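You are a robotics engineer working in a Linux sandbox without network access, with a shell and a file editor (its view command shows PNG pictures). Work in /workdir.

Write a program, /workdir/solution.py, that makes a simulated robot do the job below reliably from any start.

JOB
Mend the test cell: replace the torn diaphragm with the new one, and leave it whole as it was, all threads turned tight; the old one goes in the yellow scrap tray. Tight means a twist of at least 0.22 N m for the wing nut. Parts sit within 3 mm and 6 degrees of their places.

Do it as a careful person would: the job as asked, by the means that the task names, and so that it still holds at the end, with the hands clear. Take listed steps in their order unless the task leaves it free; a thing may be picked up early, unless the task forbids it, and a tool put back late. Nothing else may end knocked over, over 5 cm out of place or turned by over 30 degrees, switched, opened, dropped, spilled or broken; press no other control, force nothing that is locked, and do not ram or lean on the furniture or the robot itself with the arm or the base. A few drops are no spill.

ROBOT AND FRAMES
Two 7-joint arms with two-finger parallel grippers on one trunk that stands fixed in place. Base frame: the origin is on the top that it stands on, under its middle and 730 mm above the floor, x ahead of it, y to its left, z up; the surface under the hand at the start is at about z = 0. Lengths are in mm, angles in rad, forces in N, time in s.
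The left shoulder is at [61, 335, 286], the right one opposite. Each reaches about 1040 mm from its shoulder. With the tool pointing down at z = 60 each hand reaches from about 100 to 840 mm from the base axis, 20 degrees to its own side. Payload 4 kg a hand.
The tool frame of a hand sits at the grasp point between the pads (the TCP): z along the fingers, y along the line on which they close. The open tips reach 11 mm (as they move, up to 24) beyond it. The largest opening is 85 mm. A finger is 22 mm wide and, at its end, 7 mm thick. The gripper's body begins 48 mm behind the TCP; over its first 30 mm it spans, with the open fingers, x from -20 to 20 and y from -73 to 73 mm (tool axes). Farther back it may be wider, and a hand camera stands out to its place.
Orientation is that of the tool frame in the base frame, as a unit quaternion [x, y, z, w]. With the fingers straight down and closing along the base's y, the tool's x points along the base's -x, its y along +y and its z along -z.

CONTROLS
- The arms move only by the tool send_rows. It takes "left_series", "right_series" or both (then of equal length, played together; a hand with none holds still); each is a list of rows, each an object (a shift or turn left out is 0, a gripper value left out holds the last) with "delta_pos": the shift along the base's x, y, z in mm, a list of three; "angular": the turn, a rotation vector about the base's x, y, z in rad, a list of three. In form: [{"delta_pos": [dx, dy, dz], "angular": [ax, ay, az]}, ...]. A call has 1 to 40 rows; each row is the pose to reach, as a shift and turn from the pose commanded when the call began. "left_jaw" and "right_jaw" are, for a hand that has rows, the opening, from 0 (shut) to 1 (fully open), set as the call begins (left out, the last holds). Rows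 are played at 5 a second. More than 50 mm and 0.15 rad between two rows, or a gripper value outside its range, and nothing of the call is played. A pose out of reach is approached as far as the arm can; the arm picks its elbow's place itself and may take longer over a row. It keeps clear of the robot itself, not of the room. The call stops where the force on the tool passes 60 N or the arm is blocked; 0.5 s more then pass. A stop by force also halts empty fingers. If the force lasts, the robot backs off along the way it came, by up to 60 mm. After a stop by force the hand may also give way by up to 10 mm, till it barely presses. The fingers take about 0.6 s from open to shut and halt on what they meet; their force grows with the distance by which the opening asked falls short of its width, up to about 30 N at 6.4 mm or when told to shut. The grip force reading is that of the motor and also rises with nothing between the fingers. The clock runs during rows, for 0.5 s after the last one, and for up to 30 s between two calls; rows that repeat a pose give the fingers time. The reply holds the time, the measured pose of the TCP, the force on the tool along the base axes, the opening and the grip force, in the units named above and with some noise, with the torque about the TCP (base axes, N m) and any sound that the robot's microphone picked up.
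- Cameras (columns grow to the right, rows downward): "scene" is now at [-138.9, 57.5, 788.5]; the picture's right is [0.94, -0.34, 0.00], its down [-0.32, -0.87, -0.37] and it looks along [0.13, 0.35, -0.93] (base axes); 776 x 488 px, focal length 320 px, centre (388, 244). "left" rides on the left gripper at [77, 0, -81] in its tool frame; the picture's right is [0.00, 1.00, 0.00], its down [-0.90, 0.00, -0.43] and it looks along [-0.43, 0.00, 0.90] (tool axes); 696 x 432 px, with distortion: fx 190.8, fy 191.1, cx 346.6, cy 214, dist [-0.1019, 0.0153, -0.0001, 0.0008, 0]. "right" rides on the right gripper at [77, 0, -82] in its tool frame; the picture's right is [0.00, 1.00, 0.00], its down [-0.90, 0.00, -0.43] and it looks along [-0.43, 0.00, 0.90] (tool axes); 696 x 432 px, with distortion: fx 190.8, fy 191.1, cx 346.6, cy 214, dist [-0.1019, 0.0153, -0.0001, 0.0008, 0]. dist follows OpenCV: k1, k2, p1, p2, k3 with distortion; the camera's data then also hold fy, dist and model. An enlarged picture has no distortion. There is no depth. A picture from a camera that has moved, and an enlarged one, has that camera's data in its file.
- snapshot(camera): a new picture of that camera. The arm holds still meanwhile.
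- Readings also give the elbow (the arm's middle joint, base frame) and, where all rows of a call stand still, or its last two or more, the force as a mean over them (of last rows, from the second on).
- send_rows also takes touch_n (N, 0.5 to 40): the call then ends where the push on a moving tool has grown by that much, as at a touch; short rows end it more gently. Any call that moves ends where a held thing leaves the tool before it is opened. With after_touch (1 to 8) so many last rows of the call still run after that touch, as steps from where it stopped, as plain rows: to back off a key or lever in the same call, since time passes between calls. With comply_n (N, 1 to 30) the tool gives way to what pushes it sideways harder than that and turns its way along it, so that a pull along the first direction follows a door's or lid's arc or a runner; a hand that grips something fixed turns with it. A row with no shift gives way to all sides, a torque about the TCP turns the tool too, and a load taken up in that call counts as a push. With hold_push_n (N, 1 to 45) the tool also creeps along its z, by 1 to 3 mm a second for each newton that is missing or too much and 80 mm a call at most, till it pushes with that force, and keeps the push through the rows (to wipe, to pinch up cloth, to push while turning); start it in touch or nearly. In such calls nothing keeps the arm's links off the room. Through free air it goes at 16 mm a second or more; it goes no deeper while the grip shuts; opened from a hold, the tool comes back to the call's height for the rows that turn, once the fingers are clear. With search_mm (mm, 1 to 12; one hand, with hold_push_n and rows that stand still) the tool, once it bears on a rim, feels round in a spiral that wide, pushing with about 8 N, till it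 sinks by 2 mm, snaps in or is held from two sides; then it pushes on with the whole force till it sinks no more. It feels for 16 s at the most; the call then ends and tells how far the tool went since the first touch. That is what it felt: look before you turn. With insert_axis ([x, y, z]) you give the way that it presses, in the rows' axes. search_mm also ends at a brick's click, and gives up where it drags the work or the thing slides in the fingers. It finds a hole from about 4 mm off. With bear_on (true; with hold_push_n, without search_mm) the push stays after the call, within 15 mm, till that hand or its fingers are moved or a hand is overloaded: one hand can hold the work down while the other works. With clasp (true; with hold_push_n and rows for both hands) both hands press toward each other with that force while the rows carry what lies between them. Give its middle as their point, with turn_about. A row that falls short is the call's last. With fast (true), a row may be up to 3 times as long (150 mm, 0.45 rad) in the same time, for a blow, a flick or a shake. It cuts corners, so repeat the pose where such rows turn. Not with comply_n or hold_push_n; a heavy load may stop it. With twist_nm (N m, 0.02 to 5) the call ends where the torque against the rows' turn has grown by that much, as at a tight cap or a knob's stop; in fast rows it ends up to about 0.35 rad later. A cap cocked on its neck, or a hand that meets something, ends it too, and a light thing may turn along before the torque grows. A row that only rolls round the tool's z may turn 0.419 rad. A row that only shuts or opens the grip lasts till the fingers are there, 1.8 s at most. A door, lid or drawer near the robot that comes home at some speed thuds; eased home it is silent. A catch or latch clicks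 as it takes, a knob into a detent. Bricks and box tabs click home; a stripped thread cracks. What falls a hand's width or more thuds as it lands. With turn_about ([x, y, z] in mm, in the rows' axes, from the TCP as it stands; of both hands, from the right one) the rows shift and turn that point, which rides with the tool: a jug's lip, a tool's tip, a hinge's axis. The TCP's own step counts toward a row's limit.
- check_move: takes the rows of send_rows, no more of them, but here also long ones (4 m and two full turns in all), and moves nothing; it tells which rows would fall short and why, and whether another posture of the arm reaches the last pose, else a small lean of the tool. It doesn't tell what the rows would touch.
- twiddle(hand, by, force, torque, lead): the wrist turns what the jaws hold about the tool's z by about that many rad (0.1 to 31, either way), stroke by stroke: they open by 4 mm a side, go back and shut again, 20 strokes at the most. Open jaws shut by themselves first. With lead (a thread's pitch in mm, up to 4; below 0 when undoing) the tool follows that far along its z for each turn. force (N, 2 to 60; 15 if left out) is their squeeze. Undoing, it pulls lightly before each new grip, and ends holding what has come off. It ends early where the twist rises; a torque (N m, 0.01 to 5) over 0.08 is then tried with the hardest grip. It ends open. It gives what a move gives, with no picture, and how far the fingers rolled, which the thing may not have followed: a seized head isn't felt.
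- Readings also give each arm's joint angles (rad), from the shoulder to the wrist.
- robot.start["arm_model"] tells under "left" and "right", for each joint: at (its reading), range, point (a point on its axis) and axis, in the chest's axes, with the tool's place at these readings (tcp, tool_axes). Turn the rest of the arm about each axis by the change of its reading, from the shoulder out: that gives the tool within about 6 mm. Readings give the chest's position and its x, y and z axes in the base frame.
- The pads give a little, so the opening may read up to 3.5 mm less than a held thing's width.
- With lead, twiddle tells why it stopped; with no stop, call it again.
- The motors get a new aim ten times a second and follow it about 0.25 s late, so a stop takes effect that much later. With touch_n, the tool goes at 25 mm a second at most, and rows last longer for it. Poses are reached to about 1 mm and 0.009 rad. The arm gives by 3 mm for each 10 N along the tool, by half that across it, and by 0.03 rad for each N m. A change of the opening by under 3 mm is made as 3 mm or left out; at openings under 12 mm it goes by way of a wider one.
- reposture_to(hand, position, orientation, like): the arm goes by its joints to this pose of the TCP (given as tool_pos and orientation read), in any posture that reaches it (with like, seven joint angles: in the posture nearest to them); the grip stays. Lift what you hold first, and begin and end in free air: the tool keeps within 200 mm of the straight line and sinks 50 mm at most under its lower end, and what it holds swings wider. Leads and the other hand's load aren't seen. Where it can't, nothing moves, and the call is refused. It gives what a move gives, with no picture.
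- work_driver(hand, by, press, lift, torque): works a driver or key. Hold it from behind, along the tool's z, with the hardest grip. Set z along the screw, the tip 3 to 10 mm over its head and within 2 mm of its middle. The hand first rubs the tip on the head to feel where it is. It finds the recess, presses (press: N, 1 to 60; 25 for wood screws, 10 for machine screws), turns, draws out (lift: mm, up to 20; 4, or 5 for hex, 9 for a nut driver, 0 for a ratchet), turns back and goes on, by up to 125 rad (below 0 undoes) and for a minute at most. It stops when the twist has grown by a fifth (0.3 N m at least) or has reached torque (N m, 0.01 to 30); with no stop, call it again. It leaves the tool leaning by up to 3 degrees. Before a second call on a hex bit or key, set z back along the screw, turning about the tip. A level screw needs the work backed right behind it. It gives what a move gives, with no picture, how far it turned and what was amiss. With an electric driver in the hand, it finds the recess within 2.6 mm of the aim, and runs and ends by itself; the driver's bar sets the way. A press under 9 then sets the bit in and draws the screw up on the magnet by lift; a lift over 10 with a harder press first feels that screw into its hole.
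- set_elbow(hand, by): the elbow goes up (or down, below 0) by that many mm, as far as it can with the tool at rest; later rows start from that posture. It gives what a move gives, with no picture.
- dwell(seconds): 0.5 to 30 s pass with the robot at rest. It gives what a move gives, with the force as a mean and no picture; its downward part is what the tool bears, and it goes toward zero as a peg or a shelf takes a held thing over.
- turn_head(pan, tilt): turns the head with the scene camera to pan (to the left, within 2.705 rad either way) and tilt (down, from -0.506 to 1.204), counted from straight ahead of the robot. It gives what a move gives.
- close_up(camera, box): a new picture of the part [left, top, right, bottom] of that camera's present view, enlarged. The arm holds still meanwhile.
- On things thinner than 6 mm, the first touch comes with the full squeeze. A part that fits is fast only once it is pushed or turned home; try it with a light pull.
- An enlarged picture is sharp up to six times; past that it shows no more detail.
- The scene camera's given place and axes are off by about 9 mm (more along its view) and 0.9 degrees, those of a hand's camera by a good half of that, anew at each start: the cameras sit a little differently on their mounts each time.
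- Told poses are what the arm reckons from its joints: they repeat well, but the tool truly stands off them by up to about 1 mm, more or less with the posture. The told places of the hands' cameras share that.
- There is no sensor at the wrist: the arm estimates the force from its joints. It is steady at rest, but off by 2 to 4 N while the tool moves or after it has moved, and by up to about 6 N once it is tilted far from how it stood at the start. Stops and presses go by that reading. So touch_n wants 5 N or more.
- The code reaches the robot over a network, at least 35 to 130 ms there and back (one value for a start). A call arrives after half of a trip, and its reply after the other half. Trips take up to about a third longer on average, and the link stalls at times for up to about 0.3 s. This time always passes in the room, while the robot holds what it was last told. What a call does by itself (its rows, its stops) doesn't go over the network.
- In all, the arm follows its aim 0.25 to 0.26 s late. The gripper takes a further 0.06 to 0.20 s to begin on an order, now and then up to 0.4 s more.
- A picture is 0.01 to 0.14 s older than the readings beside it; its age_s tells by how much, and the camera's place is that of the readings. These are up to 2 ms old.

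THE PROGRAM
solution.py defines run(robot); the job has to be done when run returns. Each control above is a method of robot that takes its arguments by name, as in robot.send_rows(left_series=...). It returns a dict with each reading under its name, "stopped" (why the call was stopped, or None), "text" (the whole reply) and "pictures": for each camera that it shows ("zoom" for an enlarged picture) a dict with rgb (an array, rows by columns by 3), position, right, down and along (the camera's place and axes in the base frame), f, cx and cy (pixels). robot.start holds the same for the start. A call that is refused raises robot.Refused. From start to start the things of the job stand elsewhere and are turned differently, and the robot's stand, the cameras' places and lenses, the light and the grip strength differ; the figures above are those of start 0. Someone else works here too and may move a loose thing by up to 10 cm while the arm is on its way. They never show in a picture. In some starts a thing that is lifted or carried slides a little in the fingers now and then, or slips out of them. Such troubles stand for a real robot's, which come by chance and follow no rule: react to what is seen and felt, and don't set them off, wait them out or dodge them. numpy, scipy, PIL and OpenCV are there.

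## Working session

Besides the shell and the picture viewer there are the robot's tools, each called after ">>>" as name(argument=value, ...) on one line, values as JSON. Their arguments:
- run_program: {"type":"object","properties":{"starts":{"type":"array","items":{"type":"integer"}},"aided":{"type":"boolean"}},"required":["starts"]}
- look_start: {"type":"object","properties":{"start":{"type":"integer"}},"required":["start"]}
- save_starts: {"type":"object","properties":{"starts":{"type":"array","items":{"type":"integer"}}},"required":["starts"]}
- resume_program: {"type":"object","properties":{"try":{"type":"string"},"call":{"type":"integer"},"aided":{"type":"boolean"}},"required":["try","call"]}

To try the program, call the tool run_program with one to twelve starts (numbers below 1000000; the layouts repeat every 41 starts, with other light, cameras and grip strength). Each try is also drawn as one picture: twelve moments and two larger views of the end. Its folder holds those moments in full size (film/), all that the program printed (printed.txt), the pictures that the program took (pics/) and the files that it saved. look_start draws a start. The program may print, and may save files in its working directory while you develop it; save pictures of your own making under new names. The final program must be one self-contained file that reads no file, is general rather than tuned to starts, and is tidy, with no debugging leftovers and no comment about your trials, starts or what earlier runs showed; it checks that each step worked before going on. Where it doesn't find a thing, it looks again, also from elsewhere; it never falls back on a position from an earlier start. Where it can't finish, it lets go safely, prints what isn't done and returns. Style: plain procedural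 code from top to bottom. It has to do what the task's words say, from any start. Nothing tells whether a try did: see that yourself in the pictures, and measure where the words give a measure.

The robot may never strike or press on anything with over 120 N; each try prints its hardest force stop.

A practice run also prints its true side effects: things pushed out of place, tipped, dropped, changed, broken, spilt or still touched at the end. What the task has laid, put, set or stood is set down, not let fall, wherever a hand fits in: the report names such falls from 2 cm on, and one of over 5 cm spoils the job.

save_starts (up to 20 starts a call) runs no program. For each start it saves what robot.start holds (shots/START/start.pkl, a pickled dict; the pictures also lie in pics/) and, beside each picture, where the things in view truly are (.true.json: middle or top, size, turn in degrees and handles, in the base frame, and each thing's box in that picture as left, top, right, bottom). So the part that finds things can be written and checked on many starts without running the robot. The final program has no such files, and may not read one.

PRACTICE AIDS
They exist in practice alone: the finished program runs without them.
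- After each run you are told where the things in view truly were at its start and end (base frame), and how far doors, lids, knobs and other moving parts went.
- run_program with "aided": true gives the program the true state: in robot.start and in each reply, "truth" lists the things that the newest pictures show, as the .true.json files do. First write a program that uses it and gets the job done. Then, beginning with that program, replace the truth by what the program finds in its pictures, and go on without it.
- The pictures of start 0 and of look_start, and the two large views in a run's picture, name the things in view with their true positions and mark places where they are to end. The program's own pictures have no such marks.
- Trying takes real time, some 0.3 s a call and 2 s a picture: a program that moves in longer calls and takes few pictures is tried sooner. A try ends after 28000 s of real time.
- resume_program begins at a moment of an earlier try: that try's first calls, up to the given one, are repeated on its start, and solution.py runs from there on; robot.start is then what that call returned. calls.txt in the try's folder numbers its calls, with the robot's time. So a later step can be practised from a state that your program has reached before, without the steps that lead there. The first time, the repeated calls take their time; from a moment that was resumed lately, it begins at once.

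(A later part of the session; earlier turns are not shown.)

```bash
cd /workdir; ls; wc -l src/*.py; cat dev/build.sh; cat dev/debug.py; cat dev/mock.py
```

```text
dev
pics
runs
shots
solution.py
src
src_016
src_019
src_022
src_024
start0
tab.py
   77 src/a_head.py
   97 src/b_shapes.py
   81 src/c_parts.py
  201 src/d_vision.py
  153 src/e_scene.py
  215 src/f_arm.py
  141 src/g_survey.py
  234 src/h_plan.py
  238 src/i_handle.py
  157 src/j_nuts.py
   74 src/k_job.py
 1668 total
#!/bin/bash
# build.sh [debug [extra.py]]
cd /workdir
python3 - "$@" <<'PY'
import glob,sys
s="\n\n\n".join(open(f).read().strip("\n") for f in sorted(glob.glob("src/[a-z]_*.py")))+"\n"
if len(sys.argv)>1: s+=open("dev/debug.py").read()
for x in sys.argv[2:]: s+=open(x).read()
open("solution.py","w").write(s)
PY
python3 -c "import ast;ast.parse(open('/workdir/solution.py').read())"; wc -l solution.py


# ======================= development wrapper =======================
import builtins, pickle, traceback, time as _time
np.set_printoptions(precision=2, suppress=True, linewidth=200)
_L = open("log.txt", "w"); _S = {"n": 0, "depth": 0, "job": None, "checks": 0, "view": None, "q": [], "limit": 10 ** 9}
def log(*a):
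    builtins.print(" " * _S["depth"], *a, file=_L); _L.flush()
def print(*a):
    builtins.print(*a); log("PRINT", *a)
def _safe(f):
    def g(*a):
        try: return f(*a)
        except Exception: log("DEBUGERR", traceback.format_exc()[-400:])
    return g
_TN = {"first wing nut": "wing nut", "second wing nut": "wing nut", "cover": "cell cover", "tray": "scrap tray"}
@_safe
def _logcall(name, k, r):
    job = _S["job"]; h = job["hand"] if job else "right"
    if name == "check_move":
        _S["checks"] += 1
        if "fall short" in r["text"] and job:
            rr = k[h + "_series"][-1]; tp = tool_pose(job)
            y = Rotation.from_rotvec(rr["angular"]).as_matrix() @ tp[:3, :3]
            log("  #%d CHK" % _S["n"], len(k[h + "_series"]), tp[:3, 3] + rr["delta_pos"], "az%.0f lean%.0f" % ((bearing(y[:, 1]) / DEG + 270) % 360 - 180, math.acos(-y[2, 2] * .99999) / DEG), r["text"].replace("\n", " ")[:260])
    elif name in ("send_rows", "set_elbow", "reposture_to"):
        extra = [l for l in r["text"].split("\n") if not l.startswith(("left", "right", "chest", "head", "time", "hardest", "stops so"))]
        y = Rotation.from_quat(r[h + "_orientation"]).as_matrix()
        log("  #%d %s t%.0f" % (_S["n"], name[:4] + str(len(k.get(h + "_series", []))), r["time"]), np.array(r[h + "_tool_pos"]), "az%.1f" % ((bearing(y[:, 1]) / DEG + 270) % 360 - 180),
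            "F", r[h + "_wrist_force"], "Tz", r[h + "_ft_torque"][2], "o", r[h + "_opening"], "e%.0f j3 %.2f j7 %.2f" % (r[h + "_elbow"][2], r[h + "_joint angles"][2], r[h + "_joint angles"][6]),
            {a: b for a, b in k.items() if a in ("touch_n", "twist_nm")} or "", " ".join(extra)[:190])
    if "truth" in r and r.get("pictures") and job:
        _S["truth"] = r["truth"]
        seen = _S.setdefault("seen", {})
        for t in r["truth"]:
            if "centre" not in t or "tilt" not in t: continue
            old = seen.setdefault(t["name"], [])
            if not any(np.linalg.norm(np.subtract(t["centre"], o["centre"])) < 4 and abs(t["tilt"] - o["tilt"]) < 3 for o in old):
                if (old and np.linalg.norm(np.subtract(t["centre"], reading(job, "tool_pos"))) > 45) or t["tilt"] > 2:
                    log("  #%d TRUTH" % _S["n"], t["name"], t["centre"], "yaw", t["yaw"], "tilt", t["tilt"])
                old.append(t)
class _Robot:
    def __init__(s, r): s.r = r; s.start = r.start; s.Refused = r.Refused
    def __getattr__(s, name):
        def f(**k):
            _S["n"] += 1
            if _S["n"] > _S["limit"]: raise Trouble("call limit of the test")
            try: r = getattr(s.r, name)(**k)
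            except s.r.Refused as x:
                log("#%d REFUSED" % _S["n"], name, x); raise
            _logcall(name, k, r)
            return r
        return f
def _truth(job, name, pose):
    out = []
    for t in _S.get("truth") or []:
        if t["name"] == _TN.get(name, name):
            sol = job["things"][name]["solids"]
            c = apply(pose, max(s["corners"][:, 2].max() for s in sol) / 2 * UP)
            d = c - np.array(t["centre"])
            out.append((float(np.linalg.norm(d)), "err %s yaw %.1f true %s tilt %s/%.1f" % (d, yaw_of(pose) / DEG, t.get("yaw"), t.get("tilt"), tilt_of(pose) / DEG)))
    return min(out)[1] if out else ""
def _state(job):
    return {k: v for k, v in job.items() if k not in ("robot", "readings", "lens", "places", "ground", "bare", "lots")} | {"readings": {k: v for k, v in job["readings"].items() if k not in ("pictures", "arm_model")}}
_QUIET = ("strays", "locate", "measure_sag", "tray_has_moved", "plan_taking", "plan_stroke", "comes_off", "note_grip")
@_safe
def _before(name, job, label):
    if name in ("carry", "unscrew", "start_thread", "reach_nut", "clear_away"):
        pickle.dump(_state(job) | {"truth": _S.get("truth")}, open("s%04d_%s.pkl" % (_S["n"], name), "wb"))
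    if name not in _QUIET: log(">", name, label, "#%d" % _S["n"])
@_safe
def _after(name, job, a, r, label, c0, t0):
    more = ""
    if name == "locate":
        pose = job["things"][a[0]]["pose"]
        more = "q %s at %s %s" % (_S["q"], pose[:3, 3], _truth(job, a[0], pose))
    if name == "measure_sag":
        more = "%s in hand %s %s" % (job["held"]["name"], job["held"]["pose"][:3, 3], _truth(job, job["held"]["name"], tool_pose(job) @ job["held"]["pose"]))
    if name == "note_grip": more = "in hand %s n%d" % (job["held"]["pose"][:3, 3], len(job["held"]["edges"][0]))
    if name == "tray_has_moved": more = str(job["things"]["tray"]["pose"][:3, 3])
    if name == "lower_onto" and job["held"]: more = "off goal %s" % (job["things"][job["held"]["name"]]["pose"][:3, 3] - a[0]["pose"][:3, 3])
    if name in ("locate", "measure_sag", "note_grip"):
        v = dict(_S["view"], slopes={}); v["rgb"] = cv2.imencode(".jpg", np.ascontiguousarray(v["rgb"]), [1, 95])[1]
        pickle.dump({"view": v, "state": _state(job), "truth": _S.get("truth"), "args": a}, open("v%04d_%s.pkl" % (_S["n"], name), "wb"))
    if name == "cell_seen_from_above": more = "q %s" % _S["q"]
    if name in ("survey", "allot_parking"):
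        pickle.dump({k: job[k] for k in ("lens", "places", "ground", "bare", "lots")}, open("maps.pkl", "wb"))
    if name == "allot_parking": more = str({n: (l["pose"][:2, 3].round(), round(l["lean"] / DEG)) for n, l in job["lots"].items()}) + " MISSING " + str([n for n in ORDER[:7] if n not in job["lots"]])
    if name == "strays": more = str([p[:2, 3].round() for p in r])
    if name == "survey":
        more = str({n: (job["things"][n]["pose"][:3, 3], round(yaw_of(job["things"][n]["pose"]) / DEG, 1)) for n in ("cell", "tray", "new diaphragm")}) + str(job["mount"][:3, 3])
    if name == "run_down": more = "z %.2f" % job["things"][a[0]]["pose"][2, 3]
    show = (r[0], r[2]) if name == "plan_taking" and r else np.round(r, 2) if isinstance(r, (float, np.floating)) else (r["pose"][:3, 3] if isinstance(r, dict) else r if isinstance(r, (bool, np.bool_)) else r is not None)
    if True:
        log("<", name, label, "#%d" % _S["n"], show, more, "checks %d cpu %.1f" % (_S["checks"] - c0, _time.process_time() - t0))
def _trace(name):
    f = globals()[name]
    def g(job, *a, **k):
        _S["job"] = job
        label = [x for x in a if isinstance(x, str)] + [x.__name__ for x in a if callable(x)]
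        c0, t0 = _S["checks"], _time.process_time(); _S["q"] = []
        _before(name, job, label)
        _S["depth"] += 1
        try: r = f(job, *a, **k)
        finally: _S["depth"] -= 1
        _after(name, job, a, r, label, c0, t0)
        return r
    globals()[name] = g
for _n in ("survey cell_seen_from_above measure_cell carry pick bring release lower_onto locate measure_sag note_grip tray_has_moved over_cell plan_taking unscrew plan_stroke "
           "allot_parking strays reach_nut comes_off start_thread run_down feels_tight clear_away").split(): _trace(_n)
_take_view = take_view
def take_view(*a):
    _S["view"] = _take_view(*a); return _S["view"]
_refine = refine
def refine(*a, **k):
    r = _refine(*a, **k); _S["q"].append(round(r[1], 2)); return r
_calibrate = calibrate
def calibrate(*a):
    r = _calibrate(*a); log("residual", r[2], len(a[0])); return r
_run = run
def run(robot):
    try: _run(_Robot(robot))
    except Exception:
        log(traceback.format_exc()); builtins.print("CRASH, see log")
# runs the built (debug) solution against a crude robot, to catch Python errors
import sys,os,time,glob,pickle
os.makedirs('/tmp/mk',exist_ok=True); os.chdir('/tmp/mk')
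exec(compile(open('/workdir/solution.py').read(),'solution.py','exec'))
import builtins
class Mock:
    class Refused(Exception): pass
    def __init__(s,st): s.start=st; s.T=None; s.o=85; s.az=0; s.n=0; s.c=0; s.rows=0; s.j3=0
    def rep(s,stop=None):
        j7=s.az-bearing(s.T[:3,3]-(60,-330,0))
        return {'right_tool_pos':s.T[:3,3].tolist(),'right_orientation':Rotation.from_matrix(s.T[:3,:3]).as_quat().tolist(),'right_opening':s.o,'right_joint angles':[0,0,s.j3-.27*(j7+.61),0,0,0,j7],'right_elbow':[0,0,600],'right_ft_torque':[0,0,1*(s.o<20)],'right_wrist_force':[0,0,0],'stopped':stop,'text':'','time':0}
    def reposture_to(s,**k): s.j3=-.65; return s.rep()
    def snapshot(s,camera): return dict(s.rep(),pictures={'right':s.pic(LENS['rgb'],LENS['focal'][0],LENS['centre'],LENS['dist'])})
    def close_up(s,camera,box): return dict(s.rep(),pictures={'zoom':s.pic(np.random.randint(90,110,(432,432,3)).astype(np.uint8),190*432/(box[2]-box[0]),(216,216),None)})
    def pic(s,rgb,f,c,dist):
        P=s.T@LENS['pose']; return dict(rgb=rgb,right=P[:3,0],down=P[:3,1],along=P[:3,2],position=P[:3,3],f=f,cx=c[0],cy=c[1],dist=dist)
    def send_rows(s,right_series,right_jaw=None,**k):
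        assert 0<len(right_series)<=40; s.n+=1; s.rows+=len(right_series)
        last=(np.zeros(3),np.zeros(3))
        for r in right_series:
            now=(np.array(r['delta_pos']),np.array(r.get('angular',[0,0,0.]))); da=now[1]-last[1]
            assert np.linalg.norm(now[0]-last[0])<=50 and (np.linalg.norm(da)<=.15 or (np.linalg.norm(da[:2])<1e-6 and abs(da[2])<.419)),(now,last); last=now
        r=right_series[-1]; a=np.array(r.get('angular',[0,0,0.])); s.T=s.T.copy()
        s.T[:3,:3]=Rotation.from_rotvec(a).as_matrix()@s.T[:3,:3]; s.T[:3,3]+=r['delta_pos']; s.az+=a[2]
        if right_jaw is not None: s.o=max(right_jaw*85,PARTS[cur[0]]['width'] if right_jaw==0 else 0)
        if JOB['held'] and k=={} and RNG.random()<SLIP: s.o=0
        if k.get('touch_n') in(6,10): s.T[2,3]+=6; return s.rep('t')
        if k.get('twist_nm') and JOB['things'][cur[0]]['pose'][2,3]<61.3: return s.rep('t')
        return s.rep()
    def check_move(s,right_series):
        assert len(right_series)<=40; s.c+=1
        for r in right_series:
            T=s.T.copy(); T[:3,:3]=Rotation.from_rotvec(r['angular']).as_matrix()@T[:3,:3]; T[:3,3]+=r['delta_pos']; p=apply(T,-155*UP)
            if not 230<apart(apply(T,-310*UP),(60,-330))<720 or apart(p,(61,335))<135 or p[0]<-135: return {'right hand would fall short':1,'text':'fall short'}
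        return {'text':''}
cur=[None]; RNG=np.random.default_rng(1); SLIP=float(os.environ.get('SLIP',0)); MISS=float(os.environ.get('MISS',0))
_loc=locate
def locate(job,name,reach=9):
    cur[0]=name; p=job['things'][name]['pose']
    if os.environ.get('REAL'): _loc(job,name,reach); job['things'][name]['pose']=p
    return RNG.random()>MISS
def comes_off(job): return JOB['things'][cur[0]]['pose'][2,3]>68.1
def tray_has_moved(job): return False
for s in sys.argv[1:]:
    d='/workdir/runs/019_start'+s; t0=time.time()
    J=pickle.load(open(sorted(glob.glob(d+'/s*.pkl'))[0],'rb')); J.update(pickle.load(open(d+'/maps.pkl','rb'))); LENS=J['lens']
    R=Mock(pickle.load(open(f'/workdir/shots/{s}/start.pkl','rb'))); c=J['things']['cell']['pose'][:3,3]
    R.az=bearing(c-(60,-330,0))-.6; R.T=tool_at(np.r_[c[:2],240,R.az,0])
    def survey(job):
        global JOB; JOB=job; job.update({k:J[k] for k in ('things','places','ground','bare','lens','mount')}); job['readings'].update(R.rep()); _S['job']=job
    run(R)
    builtins.print(s,R.n,R.c,R.rows,round(time.time()-t0,1))
```

```bash
cd /workdir; cat src/a_head.py src/b_shapes.py src/c_parts.py
```

```text
"""Replace the torn diaphragm of the test cell.

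One arm does the job while the other stands aside.  Every part is found by
fitting its outline to pictures of the hand camera, on the bench, in the cell
and in the fingers.  Lengths are in mm and angles in rad; a pose is a 4 x 4
matrix in the base frame, and a part's own origin is the middle of its foot.
"""
import contextlib
import itertools
import math

import cv2
import numpy as np
from scipy.optimize import least_squares
from scipy.spatial import ConvexHull
from scipy.spatial.transform import Rotation

UP = np.array([0.0, 0.0, 1.0])
TURN = 2 * math.pi
QUARTER = TURN / 4
DEG = math.pi / 180


# ---------------------------------------------------------------- geometry

def pose_of(place=(0, 0, 0), turn=(0, 0, 0)):
    pose = np.eye(4)
    pose[:3, :3] = Rotation.from_rotvec(turn).as_matrix()
    pose[:3, 3] = place
    return pose


def standing(place, yaw=0.0):
    return pose_of(place, yaw * UP)


def apply(pose, points):
    return np.asarray(points, float) @ pose[:3, :3].T + pose[:3, 3]


def inverse(pose):
    return np.linalg.inv(pose)


def shifted(pose, shift):
    return pose_of(shift) @ pose


def heading(angle):
    return np.array([math.cos(angle), math.sin(angle), 0.0])


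def bearing(vector):
    return math.atan2(vector[1], vector[0])


def wrap(angle, period=TURN):
    return (angle + period / 2) % period - period / 2


def unit(vectors):
    return vectors / np.maximum(np.linalg.norm(vectors, axis=-1, keepdims=True), 1e-9)


def apart(a, b):
    """The level distance between two places."""
    return math.hypot(a[0] - b[0], a[1] - b[1])


def tilt_of(pose):
    return math.acos(min(1.0, max(-1.0, pose[2, 2])))


def yaw_of(pose):
    return bearing(pose[:3, 0])


# ------------------------------------------------------------------ shapes

def hoops(profile):
    return np.array([r * heading(i * TURN / 16) + z * UP for r, z in profile for i in range(16)])


def lathe(profile, x=0.0):
    """A turned solid from its (radius, height) outline, counter-clockwise."""
    profile = np.array(profile, float)
    section = np.zeros((500, 200), np.uint8)
    cv2.fillPoly(section, [np.round(profile * 5).astype(np.int32)], 1)
    section = cv2.erode(section, np.ones((3, 3), np.uint8), borderValue=1)
    return {"kind": "lathe", "profile": profile, "at": np.array([x, 0.0, 0.0]), "section": section,
            "corners": hoops(profile) + (x, 0, 0)}


def prism(one_face, other_face):
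    faces = np.array([one_face, other_face], float)
    corners = faces.reshape(-1, 3)
    return {"kind": "prism", "faces": faces, "planes": ConvexHull(corners).equations, "corners": corners}


def block(x0, x1, y0, y1, z0, z1):
    corners = [(x0, y0), (x1, y0), (x1, y1), (x0, y1)]
    return prism([(x, y, z0) for x, y in corners], [(x, y, z1) for x, y in corners])


def coil(radius, wire, turns, heights):
    """A wound wire whose middle has these heights after these turns."""
    return {"kind": "coil", "radius": radius, "wire": wire, "turns": turns, "heights": heights,
            "corners": hoops([(radius + wire, heights[0] - wire), (radius + wire, heights[-1] + wire)])}


def corners_of(solids):
    return np.concatenate([solid["corners"] for solid in solids])


def inside(solid, points):
    if solid["kind"] == "prism":
        return (points @ solid["planes"][:, :3].T + solid["planes"][:, 3]).max(-1) < -0.15
    if solid["kind"] == "lathe":
        local = points - solid["at"]
        r = np.clip(np.hypot(local[..., 0], local[..., 1]) * 5 + 0.5, 0, 199).astype(int)
        z = np.clip(local[..., 2] * 5 + 0.5, 0, 499).astype(int)
        return (solid["section"][z, r] > 0) & (local[..., 2] > 0.2)
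    laps = np.arctan2(points[..., 1:2], points[..., :1]) / TURN % 1 + np.arange(solid["turns"][-1])
    above = np.abs(points[..., 2:] - np.interp(laps, solid["turns"], solid["heights"])).min(-1)
    return np.hypot(np.hypot(points[..., 0], points[..., 1]) - solid["radius"], above) < solid["wire"] - 0.25


def along_line(a, b, gap):
    count = int(np.linalg.norm(b - a) / gap)
    share = (np.arange(count)[:, None] + 0.5) / max(count, 1)
    return a + share * (b - a), np.tile(unit(b - a), (count, 1))


def outline(solid, eye, gap):
    """Points and directions along the edges and contours that an eye may see."""
    lines = []
    if solid["kind"] == "prism":
        one, other = solid["faces"]
        for i in range(len(one)):
            for a, b in ((one[i - 1], one[i]), (other[i - 1], other[i]), (one[i], other[i])):
                lines.append(along_line(a, b, gap))
    elif solid["kind"] == "lathe":
        sight = eye - solid["at"]
        for (r0, z0), (r, z) in zip(np.roll(solid["profile"], 1, 0), solid["profile"]):
            angles = np.linspace(0, TURN, int(TURN * r / gap), endpoint=False)
            out = np.stack([np.cos(angles), np.sin(angles), 0 * angles], 1)
            lines.append((solid["at"] + r * out + z * UP, np.cross(UP, out)))
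            if r == r0 and z > z0 and math.hypot(*sight[:2]) > r > 0:
                for side in (-1, 1):
                    rim = heading(bearing(sight) + side * math.acos(r / math.hypot(*sight[:2])))
                    lines.append(along_line(solid["at"] + r * rim + z0 * UP, solid["at"] + r * rim + z * UP, gap))
    else:
        laps = np.linspace(0, solid["turns"][-1], int(solid["turns"][-1] * TURN * solid["radius"] / gap))
        core = np.stack([solid["radius"] * np.cos(TURN * laps), solid["radius"] * np.sin(TURN * laps),
                         np.interp(laps, solid["turns"], solid["heights"])], 1)
        run = unit(np.gradient(core, axis=0))
        out = unit(np.cross(run, eye - core)) * solid["wire"]
        lines += [(core + out, run), (core - out, run)]
    return np.concatenate([line[0] for line in lines]), np.concatenate([line[1] for line in lines])


def hidden(points, eye, bodies):
    """Which points lie behind or in one of the bodies, given as (solids, pose)."""
    steps = 0.7 * 1.11 ** np.arange(50) + 0.35 * np.arange(50)
    rays = points[:, None] + unit(eye - points)[:, None] * steps[:, None]
    rays = np.where((steps < np.linalg.norm(eye - points, axis=1)[:, None])[..., None], rays, eye)
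    covered = np.zeros(len(points), bool)
    for solids, pose in bodies:
        local = apply(inverse(pose), rays)
        for solid in solids:
            covered[~covered] = inside(solid, local[~covered]).any(1)
    return covered


# ------------------------------------------------------------------- parts

STUD_X = 68.1
PITCH = 1.25
HEXAGON = [5.5 * heading(i * TURN / 6) for i in range(6)]
WING = [(7.1, 11.3), (18.75, 17.5), (18.75, 28), (-18.75, 28), (-18.75, 17.5), (-7.1, 11.3)]

PLATE = block(-105.8, 105.8, -45.4, 45.4, 0, 5.4)
BODY = block(-83.1, 83.1, -36.1, 36.1, 5.4, 41.9)
BOLTS = [prism([p + (x, y, 5.4) for p in HEXAGON], [p + (x, y, 10.8) for p in HEXAGON])
         for x in (-96, 96) for y in (-33.8, 33.8)]
STUDS = [lathe([(0, 42), (4, 42), (4, 68), (3, 69), (0, 69)], x) for x in (-STUD_X, STUD_X)]
COVER = [block(-83, 83, -29, 29, 0, 8), lathe([(0, 8), (22, 8), (22, 35), (19, 38), (0, 38)])]
NUT = [lathe([(0, 0), (9.45, 0), (9.45, 10.3), (8.45, 11.3), (0, 11.3)]),
       prism([(x, -3.75, z) for x, z in WING], [(x, 3.75, z) for x, z in WING])]
CAP = [lathe([(0, 0), (11, 0), (11, 5), (16, 5), (16, 13), (13, 16), (0, 16)])]
SPRING = [coil(14.1, 1.7, [0, 0.65, 5.35, 6], [1.9, 1.9, 28.3, 28.3])]
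PISTON = [lathe([(7.5, 0), (19, 0), (19, 6), (11, 6), (11, 26.2), (10.2, 27), (8.3, 27), (7.5, 26.2)])]
RING = [lathe([(21, 0), (28, 0), (28, 13), (27, 14), (22, 14), (21, 13)])]
DIAPHRAGM = [lathe([(0, 0), (27.5, 0), (27.5, 3), (20.9, 3), (19.4, 3), (7, 3), (7, 17.5), (5.5, 19), (0, 19)])]
TRAY = [block(-65, 65, -55, 55, 0, 4), block(-65, -62, -55, 55, 4, 28), block(62, 65, -55, 55, 4, 28),
        block(-62, 62, -55, -52, 4, 28), block(-62, 62, 52, 55, 4, 28)]
TRAY_FLOOR = 4.0

# seat: the height of the foot in the cell; entry: how deep it goes in; grip: the TCP's height over the foot;
# opening: of the jaws before and after; width: where they take it; period: the turn after which it looks the same;
# tilts: in degrees about its x axis, at which it may lean or lie after a fall.
FIELDS = ("solids", "seat", "entry", "grip", "opening", "width", "period", "tilts")
PARTS = {name: dict(zip(FIELDS, values)) for name, *values in (
    ("first wing nut", NUT, 61, 8, 38, 36, 7.5, TURN / 2, (90, 108)),
    ("second wing nut", NUT, 61, 8, 38, 36, 7.5, TURN / 2, (90, 108)),
    ("cover", COVER, 53, 33, 39, 65, 44, TURN / 2, ()),
    ("spring cap", CAP, 70, 5, 29.5, 50, 32, 0, (18, 90, 180)),
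    ("spring", SPRING, 45, 21, 35.5, 50, 32, TURN, (18, 90)),
    ("piston", PISTON, 39, 16, 39.5, 40, 22, 0, (18, 111, 180)),
    ("clamp ring", RING, 39, 3, 26, 72, 56, 0, (15, 90)),
    ("torn diaphragm", DIAPHRAGM, 36, 6, 31, 35, 14, 0, (15, 144)),
    ("new diaphragm", DIAPHRAGM, 36, 6, 31, 35, 14, 0, (15, 144)))}
ORDER = list(PARTS)
NUTS = {"first wing nut": -STUD_X, "second wing nut": STUD_X}
STACK = ["cover", "spring cap", "spring", "piston", "clamp ring"]


def moved(solid, x, z):
    if solid["kind"] == "prism":
        return prism(*(solid["faces"] + (x, 0, z)))
    return lathe(solid["profile"] + (0, z), x)


OPEN_CELL = ([PLATE, block(-29, 29, -36.1, 36.1, 5.4, 38.9)] + BOLTS + STUDS
             + [block(29 * side, 83.1 * side, -36.1, 36.1, 5.4, 41.9) for side in (-1, 1)])
CLOSED_CELL = ([PLATE] + BOLTS + [BODY] + [moved(solid, 0, 53) for solid in COVER]
               + [moved(solid, x, 61) for x in (-STUD_X, STUD_X) for solid in NUT])
CELL_SHADES = [0.25] + [1.0] * 4 + [0.75, 1.0, 1.0] + [0.6, 0.18] * 2


def tip_of(opening):
    """How far the finger tips reach beyond the TCP."""
    return float(np.interp(opening, [0, 20, 40, 56, 72, 85], [24, 24, 22.6, 19.9, 16, 11]))


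def fingers(opening):
    """The gripper as blocks in the tool frame."""
    tip, pad = tip_of(opening), opening / 2
    return [block(-x, x, side * (pad + inner), side * (pad + outer), tip - back, tip - front)
            for side in (-1, 1)
            for x, inner, outer, back, front in ((11.5, -0.3, 8, 38, -0.5), (8, 6, 16, 50, 6), (14, 6, 26, 75, 36))]


def hand_points(opening):
    """Points on the fingers, the palm, the camera and the wrist, in the tool frame."""
    solids = fingers(opening) + [block(-20, 20, -45, 45, -78, -48), block(-38, 38, -45, 45, -130, -70),
                                 block(38, 100, -45, 45, -120, -70), block(-50, 50, -50, 50, -360, -130)]
    return np.concatenate([outline(solid, UP, 7)[0] for solid in solids] + [corners_of(solids)])


def part_points(solids):
    """Points on and in a part, in its own frame."""
    rim = np.concatenate([outline(solid, UP, 7)[0] if solid["kind"] == "prism" else solid["corners"]
                          for solid in solids])
    return np.concatenate([rim, rim * (0.5, 0.5, 1), rim * (1, 0, 1)])
```

```bash
cd /workdir; cat src/d_vision.py src/e_scene.py
```

```text
# ------------------------------------------------------------------ vision

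def view_of(picture, mount=np.eye(4)):
    """A picture with its camera; mount is the camera's true pose in its told one."""
    told = np.eye(4)
    told[:3] = np.stack([picture[key] for key in ("right", "down", "along", "position")], 1)
    told[:3, :3] = Rotation.from_matrix(told[:3, :3]).as_matrix()
    return {"told": told, "pose": told @ mount, "rgb": np.asarray(picture["rgb"]), "dist": picture.get("dist"),
            "focal": np.array([picture["f"], picture.get("fy", picture["f"])]),
            "centre": np.array([picture["cx"], picture["cy"]]), "fingers": [], "slopes": {}}


def project(view, points):
    local = apply(inverse(view["pose"]), points)
    flat = local[..., :2] / np.maximum(local[..., 2:], 1e-3)
    if view["dist"] is not None:
        k1, k2, p1, p2, k3 = view["dist"]
        flat = np.clip(flat, -9, 9)
        x, y = flat[..., 0], flat[..., 1]
        r2 = x * x + y * y
        gain = 1 + r2 * (k1 + r2 * (k2 + r2 * k3))
        flat = np.stack([x * gain + 2 * p1 * x * y + p2 * (r2 + 2 * x * x),
                         y * gain + p1 * (r2 + 2 * y * y) + 2 * p2 * x * y], -1)
    return flat * view["focal"] + view["centre"] - 0.5


def in_frame(view, pixels, margin=4):
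    rows, columns = view["rgb"].shape[:2]
    return ((pixels >= margin) & (pixels < np.array([columns, rows]) - margin)).all(-1)


def pixels_per_mm(view, point):
    return view["focal"][0] / max(30.0, apply(inverse(view["pose"]), point)[2])


def pick_up(image, pixels):
    """The image's values at any array of pixel places."""
    flat = np.clip(pixels, -5, 5000).astype(np.float32).reshape(-1, pixels.shape[-2], 2)
    values = [cv2.remap(image, flat[i:i + 30000], None, cv2.INTER_LINEAR) for i in range(0, len(flat), 30000)]
    return np.concatenate(values).reshape(pixels.shape[:-1] + image.shape[2:])


def slopes(view, blur):
    """The picture's structure tensor, in units of its own grain."""
    blur = max(1.0, round(blur * 2) / 2)
    if blur not in view["slopes"]:
        smooth = cv2.GaussianBlur(np.log(view["rgb"].astype(np.float32) + 25), (0, 0), blur)
        dx, dy = (cv2.Sobel(smooth, cv2.CV_32F, *order) for order in ((1, 0), (0, 1)))
        tensor = np.stack([(dx * dx).sum(2), (dx * dy).sum(2), (dy * dy).sum(2)], 2)
        grain = max(np.median(tensor[::3, ::3, 0] + tensor[::3, ::3, 2]), (0.03 / blur) ** 2)
        view["slopes"][blur] = tensor / np.float32(grain)
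    return view["slopes"][blur]


def edge_strength(tensor, pixels, normals):
    """How much steeper the picture is across an edge than along it."""
    xx, xy, yy = np.moveaxis(pick_up(tensor, pixels), -1, 0)
    nx, ny = normals[..., 0], normals[..., 1]
    across = np.maximum(xx * nx * nx + 2 * xy * nx * ny + yy * ny * ny, 0)
    return np.maximum(np.sqrt(across) - 1.5 * np.sqrt(np.maximum(xx + yy - across, 0)), 0)


def seen_edges(view, solids, pose, others, gap):
    """The part's edge points and directions, in its own frame, that show in the view."""
    eye = view["pose"][:3, 3]
    lines = [outline(solid, apply(inverse(pose), eye), gap) for solid in solids]
    points, runs = (np.concatenate(column) for column in zip(*lines))
    keep = in_frame(view, project(view, apply(pose, points)))
    points, runs = points[keep], runs[keep]
    keep = ~hidden(apply(pose, points), eye, [(solids, pose)] + list(others) + view["fingers"])
    return points[keep], runs[keep]


def edges_in_picture(view, pose, points, runs):
    pixels = project(view, apply(pose, points))
    ahead = unit(project(view, apply(pose, points + 0.1 * runs)) - pixels)
    return pixels, ahead[:, ::-1] * (1, -1)


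def edge_offsets(view, pixels, normals, reach):
    """For each edge point, the way to the likeliest edge within reach, and a weight."""
    steps = np.linspace(-1, 1, 33) * max(2.0 * reach, 2.5)
    strength = edge_strength(slopes(view, reach / 4), pixels[:, None] + normals[:, None] * steps[:, None],
                             normals[:, None])
    before, here, after = strength[:, :-2], strength[:, 1:-1], strength[:, 2:]
    merit = (here >= before) * (here > after) * here / (here + 4) * np.exp(-0.5 * (steps[1:-1] / max(reach, 1)) ** 2)
    best = np.arange(len(pixels)), merit.argmax(1)
    bend = np.minimum(before[best] - 2 * here[best] + after[best], -1e-6)
    offsets = steps[1:-1][best[1]] + np.clip((before[best] - after[best]) / (2 * bend), -1, 1) * (steps[1] - steps[0])
    return offsets, merit[best] * (here[best] > 1.5)


def nudged(pose, step, frame):
    """The pose shifted and turned by six numbers in the axes of a frame."""
    return frame @ pose_of(step[:3], step[3:]) @ inverse(frame) @ pose


def fit_step(rows, offsets, weights, reach, total, spread):
    """One robust least-squares step; spread is how far each number may stray from zero."""
    step = np.zeros(len(spread))
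    for _ in range(4):
        weight = weights / (1 + ((offsets - rows @ step) / (0.5 * reach)) ** 2) ** 2 / reach ** 2
        step = np.linalg.solve(rows.T @ (rows * weight[:, None]) + np.diag(spread ** -2.0),
                               rows.T @ (weight * offsets) - total / spread ** 2)
    return step


def refine(view, solids, pose, others, spread, frame=None, reaches=(1.0, 0.6, 0.4, 0.3, 0.25), gap=1.5):
    """Draws the part's edges onto those of the picture; gives the pose and how well they match."""
    frame = pose if frame is None else frame
    spread = np.maximum(spread, 1e-6)
    total = np.zeros(6)
    scale = pixels_per_mm(view, pose[:3, 3])
    for i, reach in enumerate(reaches):
        now = nudged(pose, total, frame)
        if i in (0, len(reaches) // 2):
            points, runs = seen_edges(view, solids, now, others, gap)
        if len(points) < 12:
            return now, 0.0
        pixels, normals = edges_in_picture(view, now, points, runs)
        offsets, weights = edge_offsets(view, pixels, normals, reach * scale)
        rows = np.stack([((project(view, apply(nudged(pose, total + step, frame), points)) - pixels) * normals).sum(1)
                         for step in 1e-4 * np.eye(6)], 1) / 1e-4
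        total += fit_step(rows, offsets, weights, max(reach * scale, 1.0), total, spread)
    now = nudged(pose, total, frame)
    offsets, weights = edge_offsets(view, *edges_in_picture(view, now, points, runs), 0.25 * scale)
    return now, float(np.mean(weights * (np.abs(offsets) < max(0.4 * scale, 1.0))))


def search(view, solids, poses, others, shifts, coarse, count=1, gap=2.5):
    """The best few of the poses, each tried at all the shifts, which lie about coarse apart."""
    found = []
    for pose in poses:
        points, runs = seen_edges(view, solids, pose, others, gap)
        if len(points) < 12:
            continue
        normals = edges_in_picture(view, pose, points, runs)[1]
        tensor = slopes(view, 0.6 * coarse * pixels_per_mm(view, pose[:3, 3]))
        strength = edge_strength(tensor, project(view, apply(pose, points) + shifts[:, None]), normals)
        scores = (strength / (strength + 4)).mean(1)
        for _ in range(count):
            best = scores.argmax()
            found.append((float(scores[best]), shifted(pose, shifts[best])))
            scores[np.linalg.norm(shifts - shifts[best], axis=1) < 2.5 * coarse] = -1
    return [pose for _, pose in sorted(found, key=lambda pair: -pair[0])[:count]]


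def best_fit(view, solids, poses, others, spread, reaches, gap=1.5):
    """The best of some rough poses once each is refined, and how well it matches."""
    fits = [refine(view, solids, pose, others, spread, reaches=reaches, gap=gap) for pose in poses]
    return max(fits, key=lambda fit: fit[1], default=(None, 0.0))


def grid(reach, step, one=(1, 0, 0), other=(0, 1, 0)):
    ticks = np.arange(-round(reach / step), round(reach / step) + 1) * step
    return (ticks[:, None, None] * np.array(one) + ticks[None, :, None] * np.array(other)).reshape(-1, 3)


def calibrate(views, solids, guesses):
    """Fits a standing thing's place and yaw together with the camera's mount; guesses has a pose per view.

    Gives the thing's pose, the mount, and how well the views then match."""
    spread = np.array([1e3, 1e3, 1e3, 6, 6, 8, 0.012, 0.012, 0.012])
    numbers = np.r_[guesses[-1][:2, 3], yaw_of(guesses[-1]), np.zeros(6)]

    def arrange(values):
        for view in views:
            view["pose"] = view["told"] @ pose_of(values[3:6], values[6:])
        return standing((values[0], values[1], 0), values[2])

    def misfit(values):
        pose = arrange(values)
        return np.concatenate([((project(view, apply(pose, points)) - targets) * normals).sum(1)
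                               for view, (points, targets, normals) in zip(views, matches)]
                              + [0.3 * (values / spread)[3:]])

    for reaches in ((1, 0.7, 0.5), (2, 1.5, 1, 0.7, 0.5), (0.7, 0.5, 0.4)):
        matches = []
        for view, guess in zip(views, guesses):
            pose = refine(view, solids, guess, [], [3, 3, 3, 0.01, 0.01, 0.03], reaches=reaches, gap=3.0)[0]
            points, runs = seen_edges(view, solids, pose, [], 3.0)
            pixels, normals = edges_in_picture(view, pose, points, runs)
            scale = pixels_per_mm(view, pose[:3, 3])
            offsets, weights = edge_offsets(view, pixels, normals, 0.4 * scale)
            matches.append((points, pixels + offsets[:, None] * normals, normals * weights[:, None] ** 0.5 / scale))
        numbers = least_squares(misfit, numbers, loss="soft_l1", f_scale=0.15, x_scale=[1, 1, 0.01] + [1] * 3 + [0.01] * 3).x
        guesses = [arrange(numbers)] * len(views)
    quality = np.median([refine(view, solids, guesses[0], [], np.zeros(6), reaches=(0.3,), gap=3.0)[1] for view in views])
    return guesses[0], pose_of(numbers[3:6], numbers[6:]), quality


def edge_profiles(view, pose, points, runs):
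    """How the picture's edge strength runs across each of a part's edge points, scaled for comparing."""
    pixels, normals = edges_in_picture(view, pose, points, runs)
    scale = pixels_per_mm(view, pose[:3, 3])
    steps = np.linspace(-1.8, 1.8, 19)[:, None] * scale
    strength = edge_strength(slopes(view, 0.25 * scale), pixels[:, None] + normals[:, None] * steps, normals[:, None])
    strength = strength / (strength + 4)
    return unit((strength - strength.mean(1, keepdims=True)).ravel())


MAP_STEP = 2.0


def on_level(view, pixels, height):
    """Where the sight lines through pixels of an undistorted view meet a level plane."""
    rays = np.c_[(np.asarray(pixels) + 0.5 - view["centre"]) / view["focal"], np.ones(len(pixels))] @ view["pose"][:3, :3].T
    eye = view["pose"][:3, 3]
    return eye + rays * ((height - eye[2]) / np.minimum(rays[:, 2:], -0.05))


def cell_candidates(view, count):
    """Where the head camera's picture looks most like a drawing of the closed cell."""
    grey = cv2.GaussianBlur(np.log(view["rgb"].astype(np.float32).mean(2) + 15), (0, 0), 0.8)
    grey = cv2.copyMakeBorder(grey, 200, 200, 200, 200, cv2.BORDER_REPLICATE)
    found = []
    for place in grid(900, 120):
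        middle = project(view, place + 40 * UP)
        if np.linalg.norm(place) > 950 or not in_frame(view, middle, -10):
            continue
        column, row = np.round(middle).astype(int) + 200
        for yaw in np.arange(0, 180, 9) * DEG:
            drawing = np.ones((240, 240), np.float32)
            for solid, shade in zip(CLOSED_CELL, CELL_SHADES):
                pixels = project(view, apply(standing(place, yaw), solid["corners"])) - middle + 120
                cv2.fillConvexPoly(drawing, cv2.convexHull(np.round(pixels).astype(np.int32)), shade)
            mask = cv2.dilate((drawing < 1).astype(np.uint8), np.ones((9, 9), np.uint8))
            cv2.fillConvexPoly(mask, cv2.convexHull(cv2.findNonZero(mask)), 1)
            x, y, w, h = cv2.boundingRect(mask)
            drawing = cv2.GaussianBlur(np.log(drawing), (0, 0), 1.2)[y:y + h, x:x + w]
            window = grey[row + y - 150:row + y + h - 90, column + x - 150:column + x + w - 90]
            scores = cv2.matchTemplate(window, drawing, cv2.TM_CCOEFF_NORMED, mask=mask[y:y + h, x:x + w])
            score, at = cv2.minMaxLoc(np.where(np.abs(scores) <= 1, scores, 0))[1::2]
            found.append((score, standing(on_level(view, [middle + at - 30], 40)[0] - 40 * UP, yaw)))
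    best = []
    for score, pose in sorted(found, key=lambda pair: -pair[0]):
        if len(best) < count and all(apart(pose[:3, 3], other[:3, 3]) > 60 for _, other in best):
            best.append((score, pose))
    return best


def disc(radius):
    return cv2.getStructuringElement(cv2.MORPH_ELLIPSE, (2 * round(radius / MAP_STEP) + 1,) * 2)


def on_map(places, points):
    return (np.asarray(points)[..., 1::-1] - places[0, 0, 1::-1]) / MAP_STEP


def footprint(places, solids, pose, eye=None):
    """The part of the map that lies under a thing, or behind it for an eye."""
    mask = np.zeros(places.shape[:2], np.uint8)
    for solid in solids:
        corners = apply(pose, solid["corners"])
        if eye is not None:
            corners = eye + (corners - eye) * eye[2] / (eye[2] - corners[:, 2:])
        cv2.fillConvexPoly(mask, cv2.convexHull(np.round(on_map(places, corners)).astype(np.int32)), 1)
    return mask


def colours_on_map(view, places, height):
    """The view laid onto a level plane, as logarithms of its colours, and what of the plane it shows."""
    points = places + height * UP
    pixels = project(view, points)
    local = apply(inverse(view["pose"]), points)
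    shown = in_frame(view, pixels) & (np.hypot(local[..., 0], local[..., 1]) < 2.2 * local[..., 2])
    smooth = cv2.GaussianBlur(np.log(view["rgb"].astype(np.float32) + 15), (0, 0), 0.8)
    return pick_up(smooth, pixels), shown


def past_the_robot(view, places, columns):
    """Which places the view shows with neither its own gripper nor one of the robot's columns in the way."""
    eye = view["pose"][:3, 3]
    rays = (places - eye)[..., :2]
    shown = colours_on_map(view, places, 0)[1]
    for foot, radius in columns:
        share = np.clip(rays @ (foot - eye)[:2] / np.maximum((rays ** 2).sum(2), 1), 0, 1)
        shown &= np.linalg.norm(eye[:2] + share[..., None] * rays - foot[:2], axis=2) > radius + 6
    solids, tool = view["fingers"][0]
    start, ends = apply(inverse(tool), eye), apply(inverse(tool), places)
    for x in (15, -15):
        passing = start + (ends - start) * (start[0] - x) / np.maximum(start[0] - ends[..., :1], 1e-3)
        shown &= (passing[..., 2] > 22) | ((np.abs(passing[..., 1]) < 30) & (passing[..., 2] > -35)) | (np.abs(passing[..., 1]) > 90)
    return shown


def bench_like(view, places, shown, sample):
    """Which of the shown places look smooth, and coloured as most of a sample of them."""
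    tensor = pick_up(slopes(view, 1), project(view, places))
    smooth = shown & (tensor[..., 0] + tensor[..., 2] < 8)
    if (smooth & sample).sum() < 200:
        return None
    colours = colours_on_map(view, places, 0)[0]
    tint = colours - np.median(colours[smooth & sample], 0)
    return smooth & (np.ptp(tint, axis=2) < 0.3) & (np.abs(tint.mean(2)) < 0.75)


def bare_bench(view, places, cell, columns):
    """One where the view shows bench that reaches up to the cell, else minus one, or nought where it shows nothing."""
    whole = {"corners": corners_of(CLOSED_CELL)}
    shown = past_the_robot(view, places, columns) & (footprint(places, [whole], cell, view["pose"][:3, 3]) == 0)
    plate = footprint(places, [PLATE], cell)
    beside = cv2.dilate(plate, disc(60)) > cv2.dilate(plate, disc(20))
    bench = bench_like(view, places, shown, beside)
    if bench is None:
        return np.zeros(plate.shape)
    bench = cv2.morphologyEx(bench.astype(np.uint8), cv2.MORPH_OPEN, disc(10))
    labels = cv2.connectedComponents(bench, connectivity=4)[1]
    names, counts = np.unique(labels[beside & (bench > 0)], return_counts=True)
    return shown * (2.0 * np.isin(labels, names[counts > 120]) - 1)


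def blobs(view, places, shown, solids):
    """Poses for a part at the blots of about its size among the shown places, the likeliest first."""
    bench, eye = bench_like(view, places, shown, shown), view["pose"][:3, 3]
    if bench is None:
        return []
    blots = cv2.morphologyEx((shown & ~bench).astype(np.uint8), cv2.MORPH_CLOSE, disc(4))
    cv2.fillPoly(blots, cv2.findContours(blots, cv2.RETR_EXTERNAL, cv2.CHAIN_APPROX_SIMPLE)[0], 1)
    blots = cv2.morphologyEx(blots, cv2.MORPH_OPEN, disc(6))
    found = []
    for contour in cv2.findContours(blots, cv2.RETR_EXTERNAL, cv2.CHAIN_APPROX_SIMPLE)[0]:
        corners = cv2.boxPoints(cv2.minAreaRect(contour))[:, ::-1] * MAP_STEP + places[0, 0, :2]
        pose = standing((*corners.mean(0), 0), bearing(max(np.diff(corners, axis=0), key=np.linalg.norm)))
        shade = footprint(places, solids, pose, eye) > 0
        if shade.any():
            misfit = abs(math.log(cv2.contourArea(contour) / (cv2.dilate(shade * np.uint8(1), disc(4)).sum()) + 1e-6))
            found.append((misfit, shifted(pose, pose[:3, 3] - places[shade].mean(0))))
    return [pose for misfit, pose in sorted(found, key=lambda pair: pair[0]) if misfit < 1.2]


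def patches(view, places, height, test, sizes):
    """The patches of one colour on a level plane that have about these two sizes, as (misfit, pose)."""
    colours, shown = colours_on_map(view, places, height)
    tint = colours - np.median(colours[shown] - colours[shown][:, 1:2], 0)
    mask = cv2.morphologyEx((shown & test(*np.moveaxis(tint, 2, 0))).astype(np.uint8), cv2.MORPH_CLOSE, disc(4))
    found = []
    for contour in cv2.findContours(mask, cv2.RETR_EXTERNAL, cv2.CHAIN_APPROX_SIMPLE)[0]:
        corners = cv2.boxPoints(cv2.minAreaRect(contour))[:, ::-1] * MAP_STEP + places[0, 0, :2]
        sides = sorted((corners[1] - corners[0], corners[2] - corners[1]), key=np.linalg.norm, reverse=True)
        misfit = np.abs(np.linalg.norm(sides, axis=1) + MAP_STEP - sizes).max()
        if misfit < 0.15 * sizes[0] + 4:
            found.append((misfit, standing((*corners.mean(0), 0), bearing(sides[0]))))
    return found


def is_red(red, green, blue):
    return (red - green > 0.55) & (green - blue < 0.35)


def is_yellow(red, green, blue):
    return (green - blue > 0.42) & (red - green > 0.05) & (red - green < 0.55)
```

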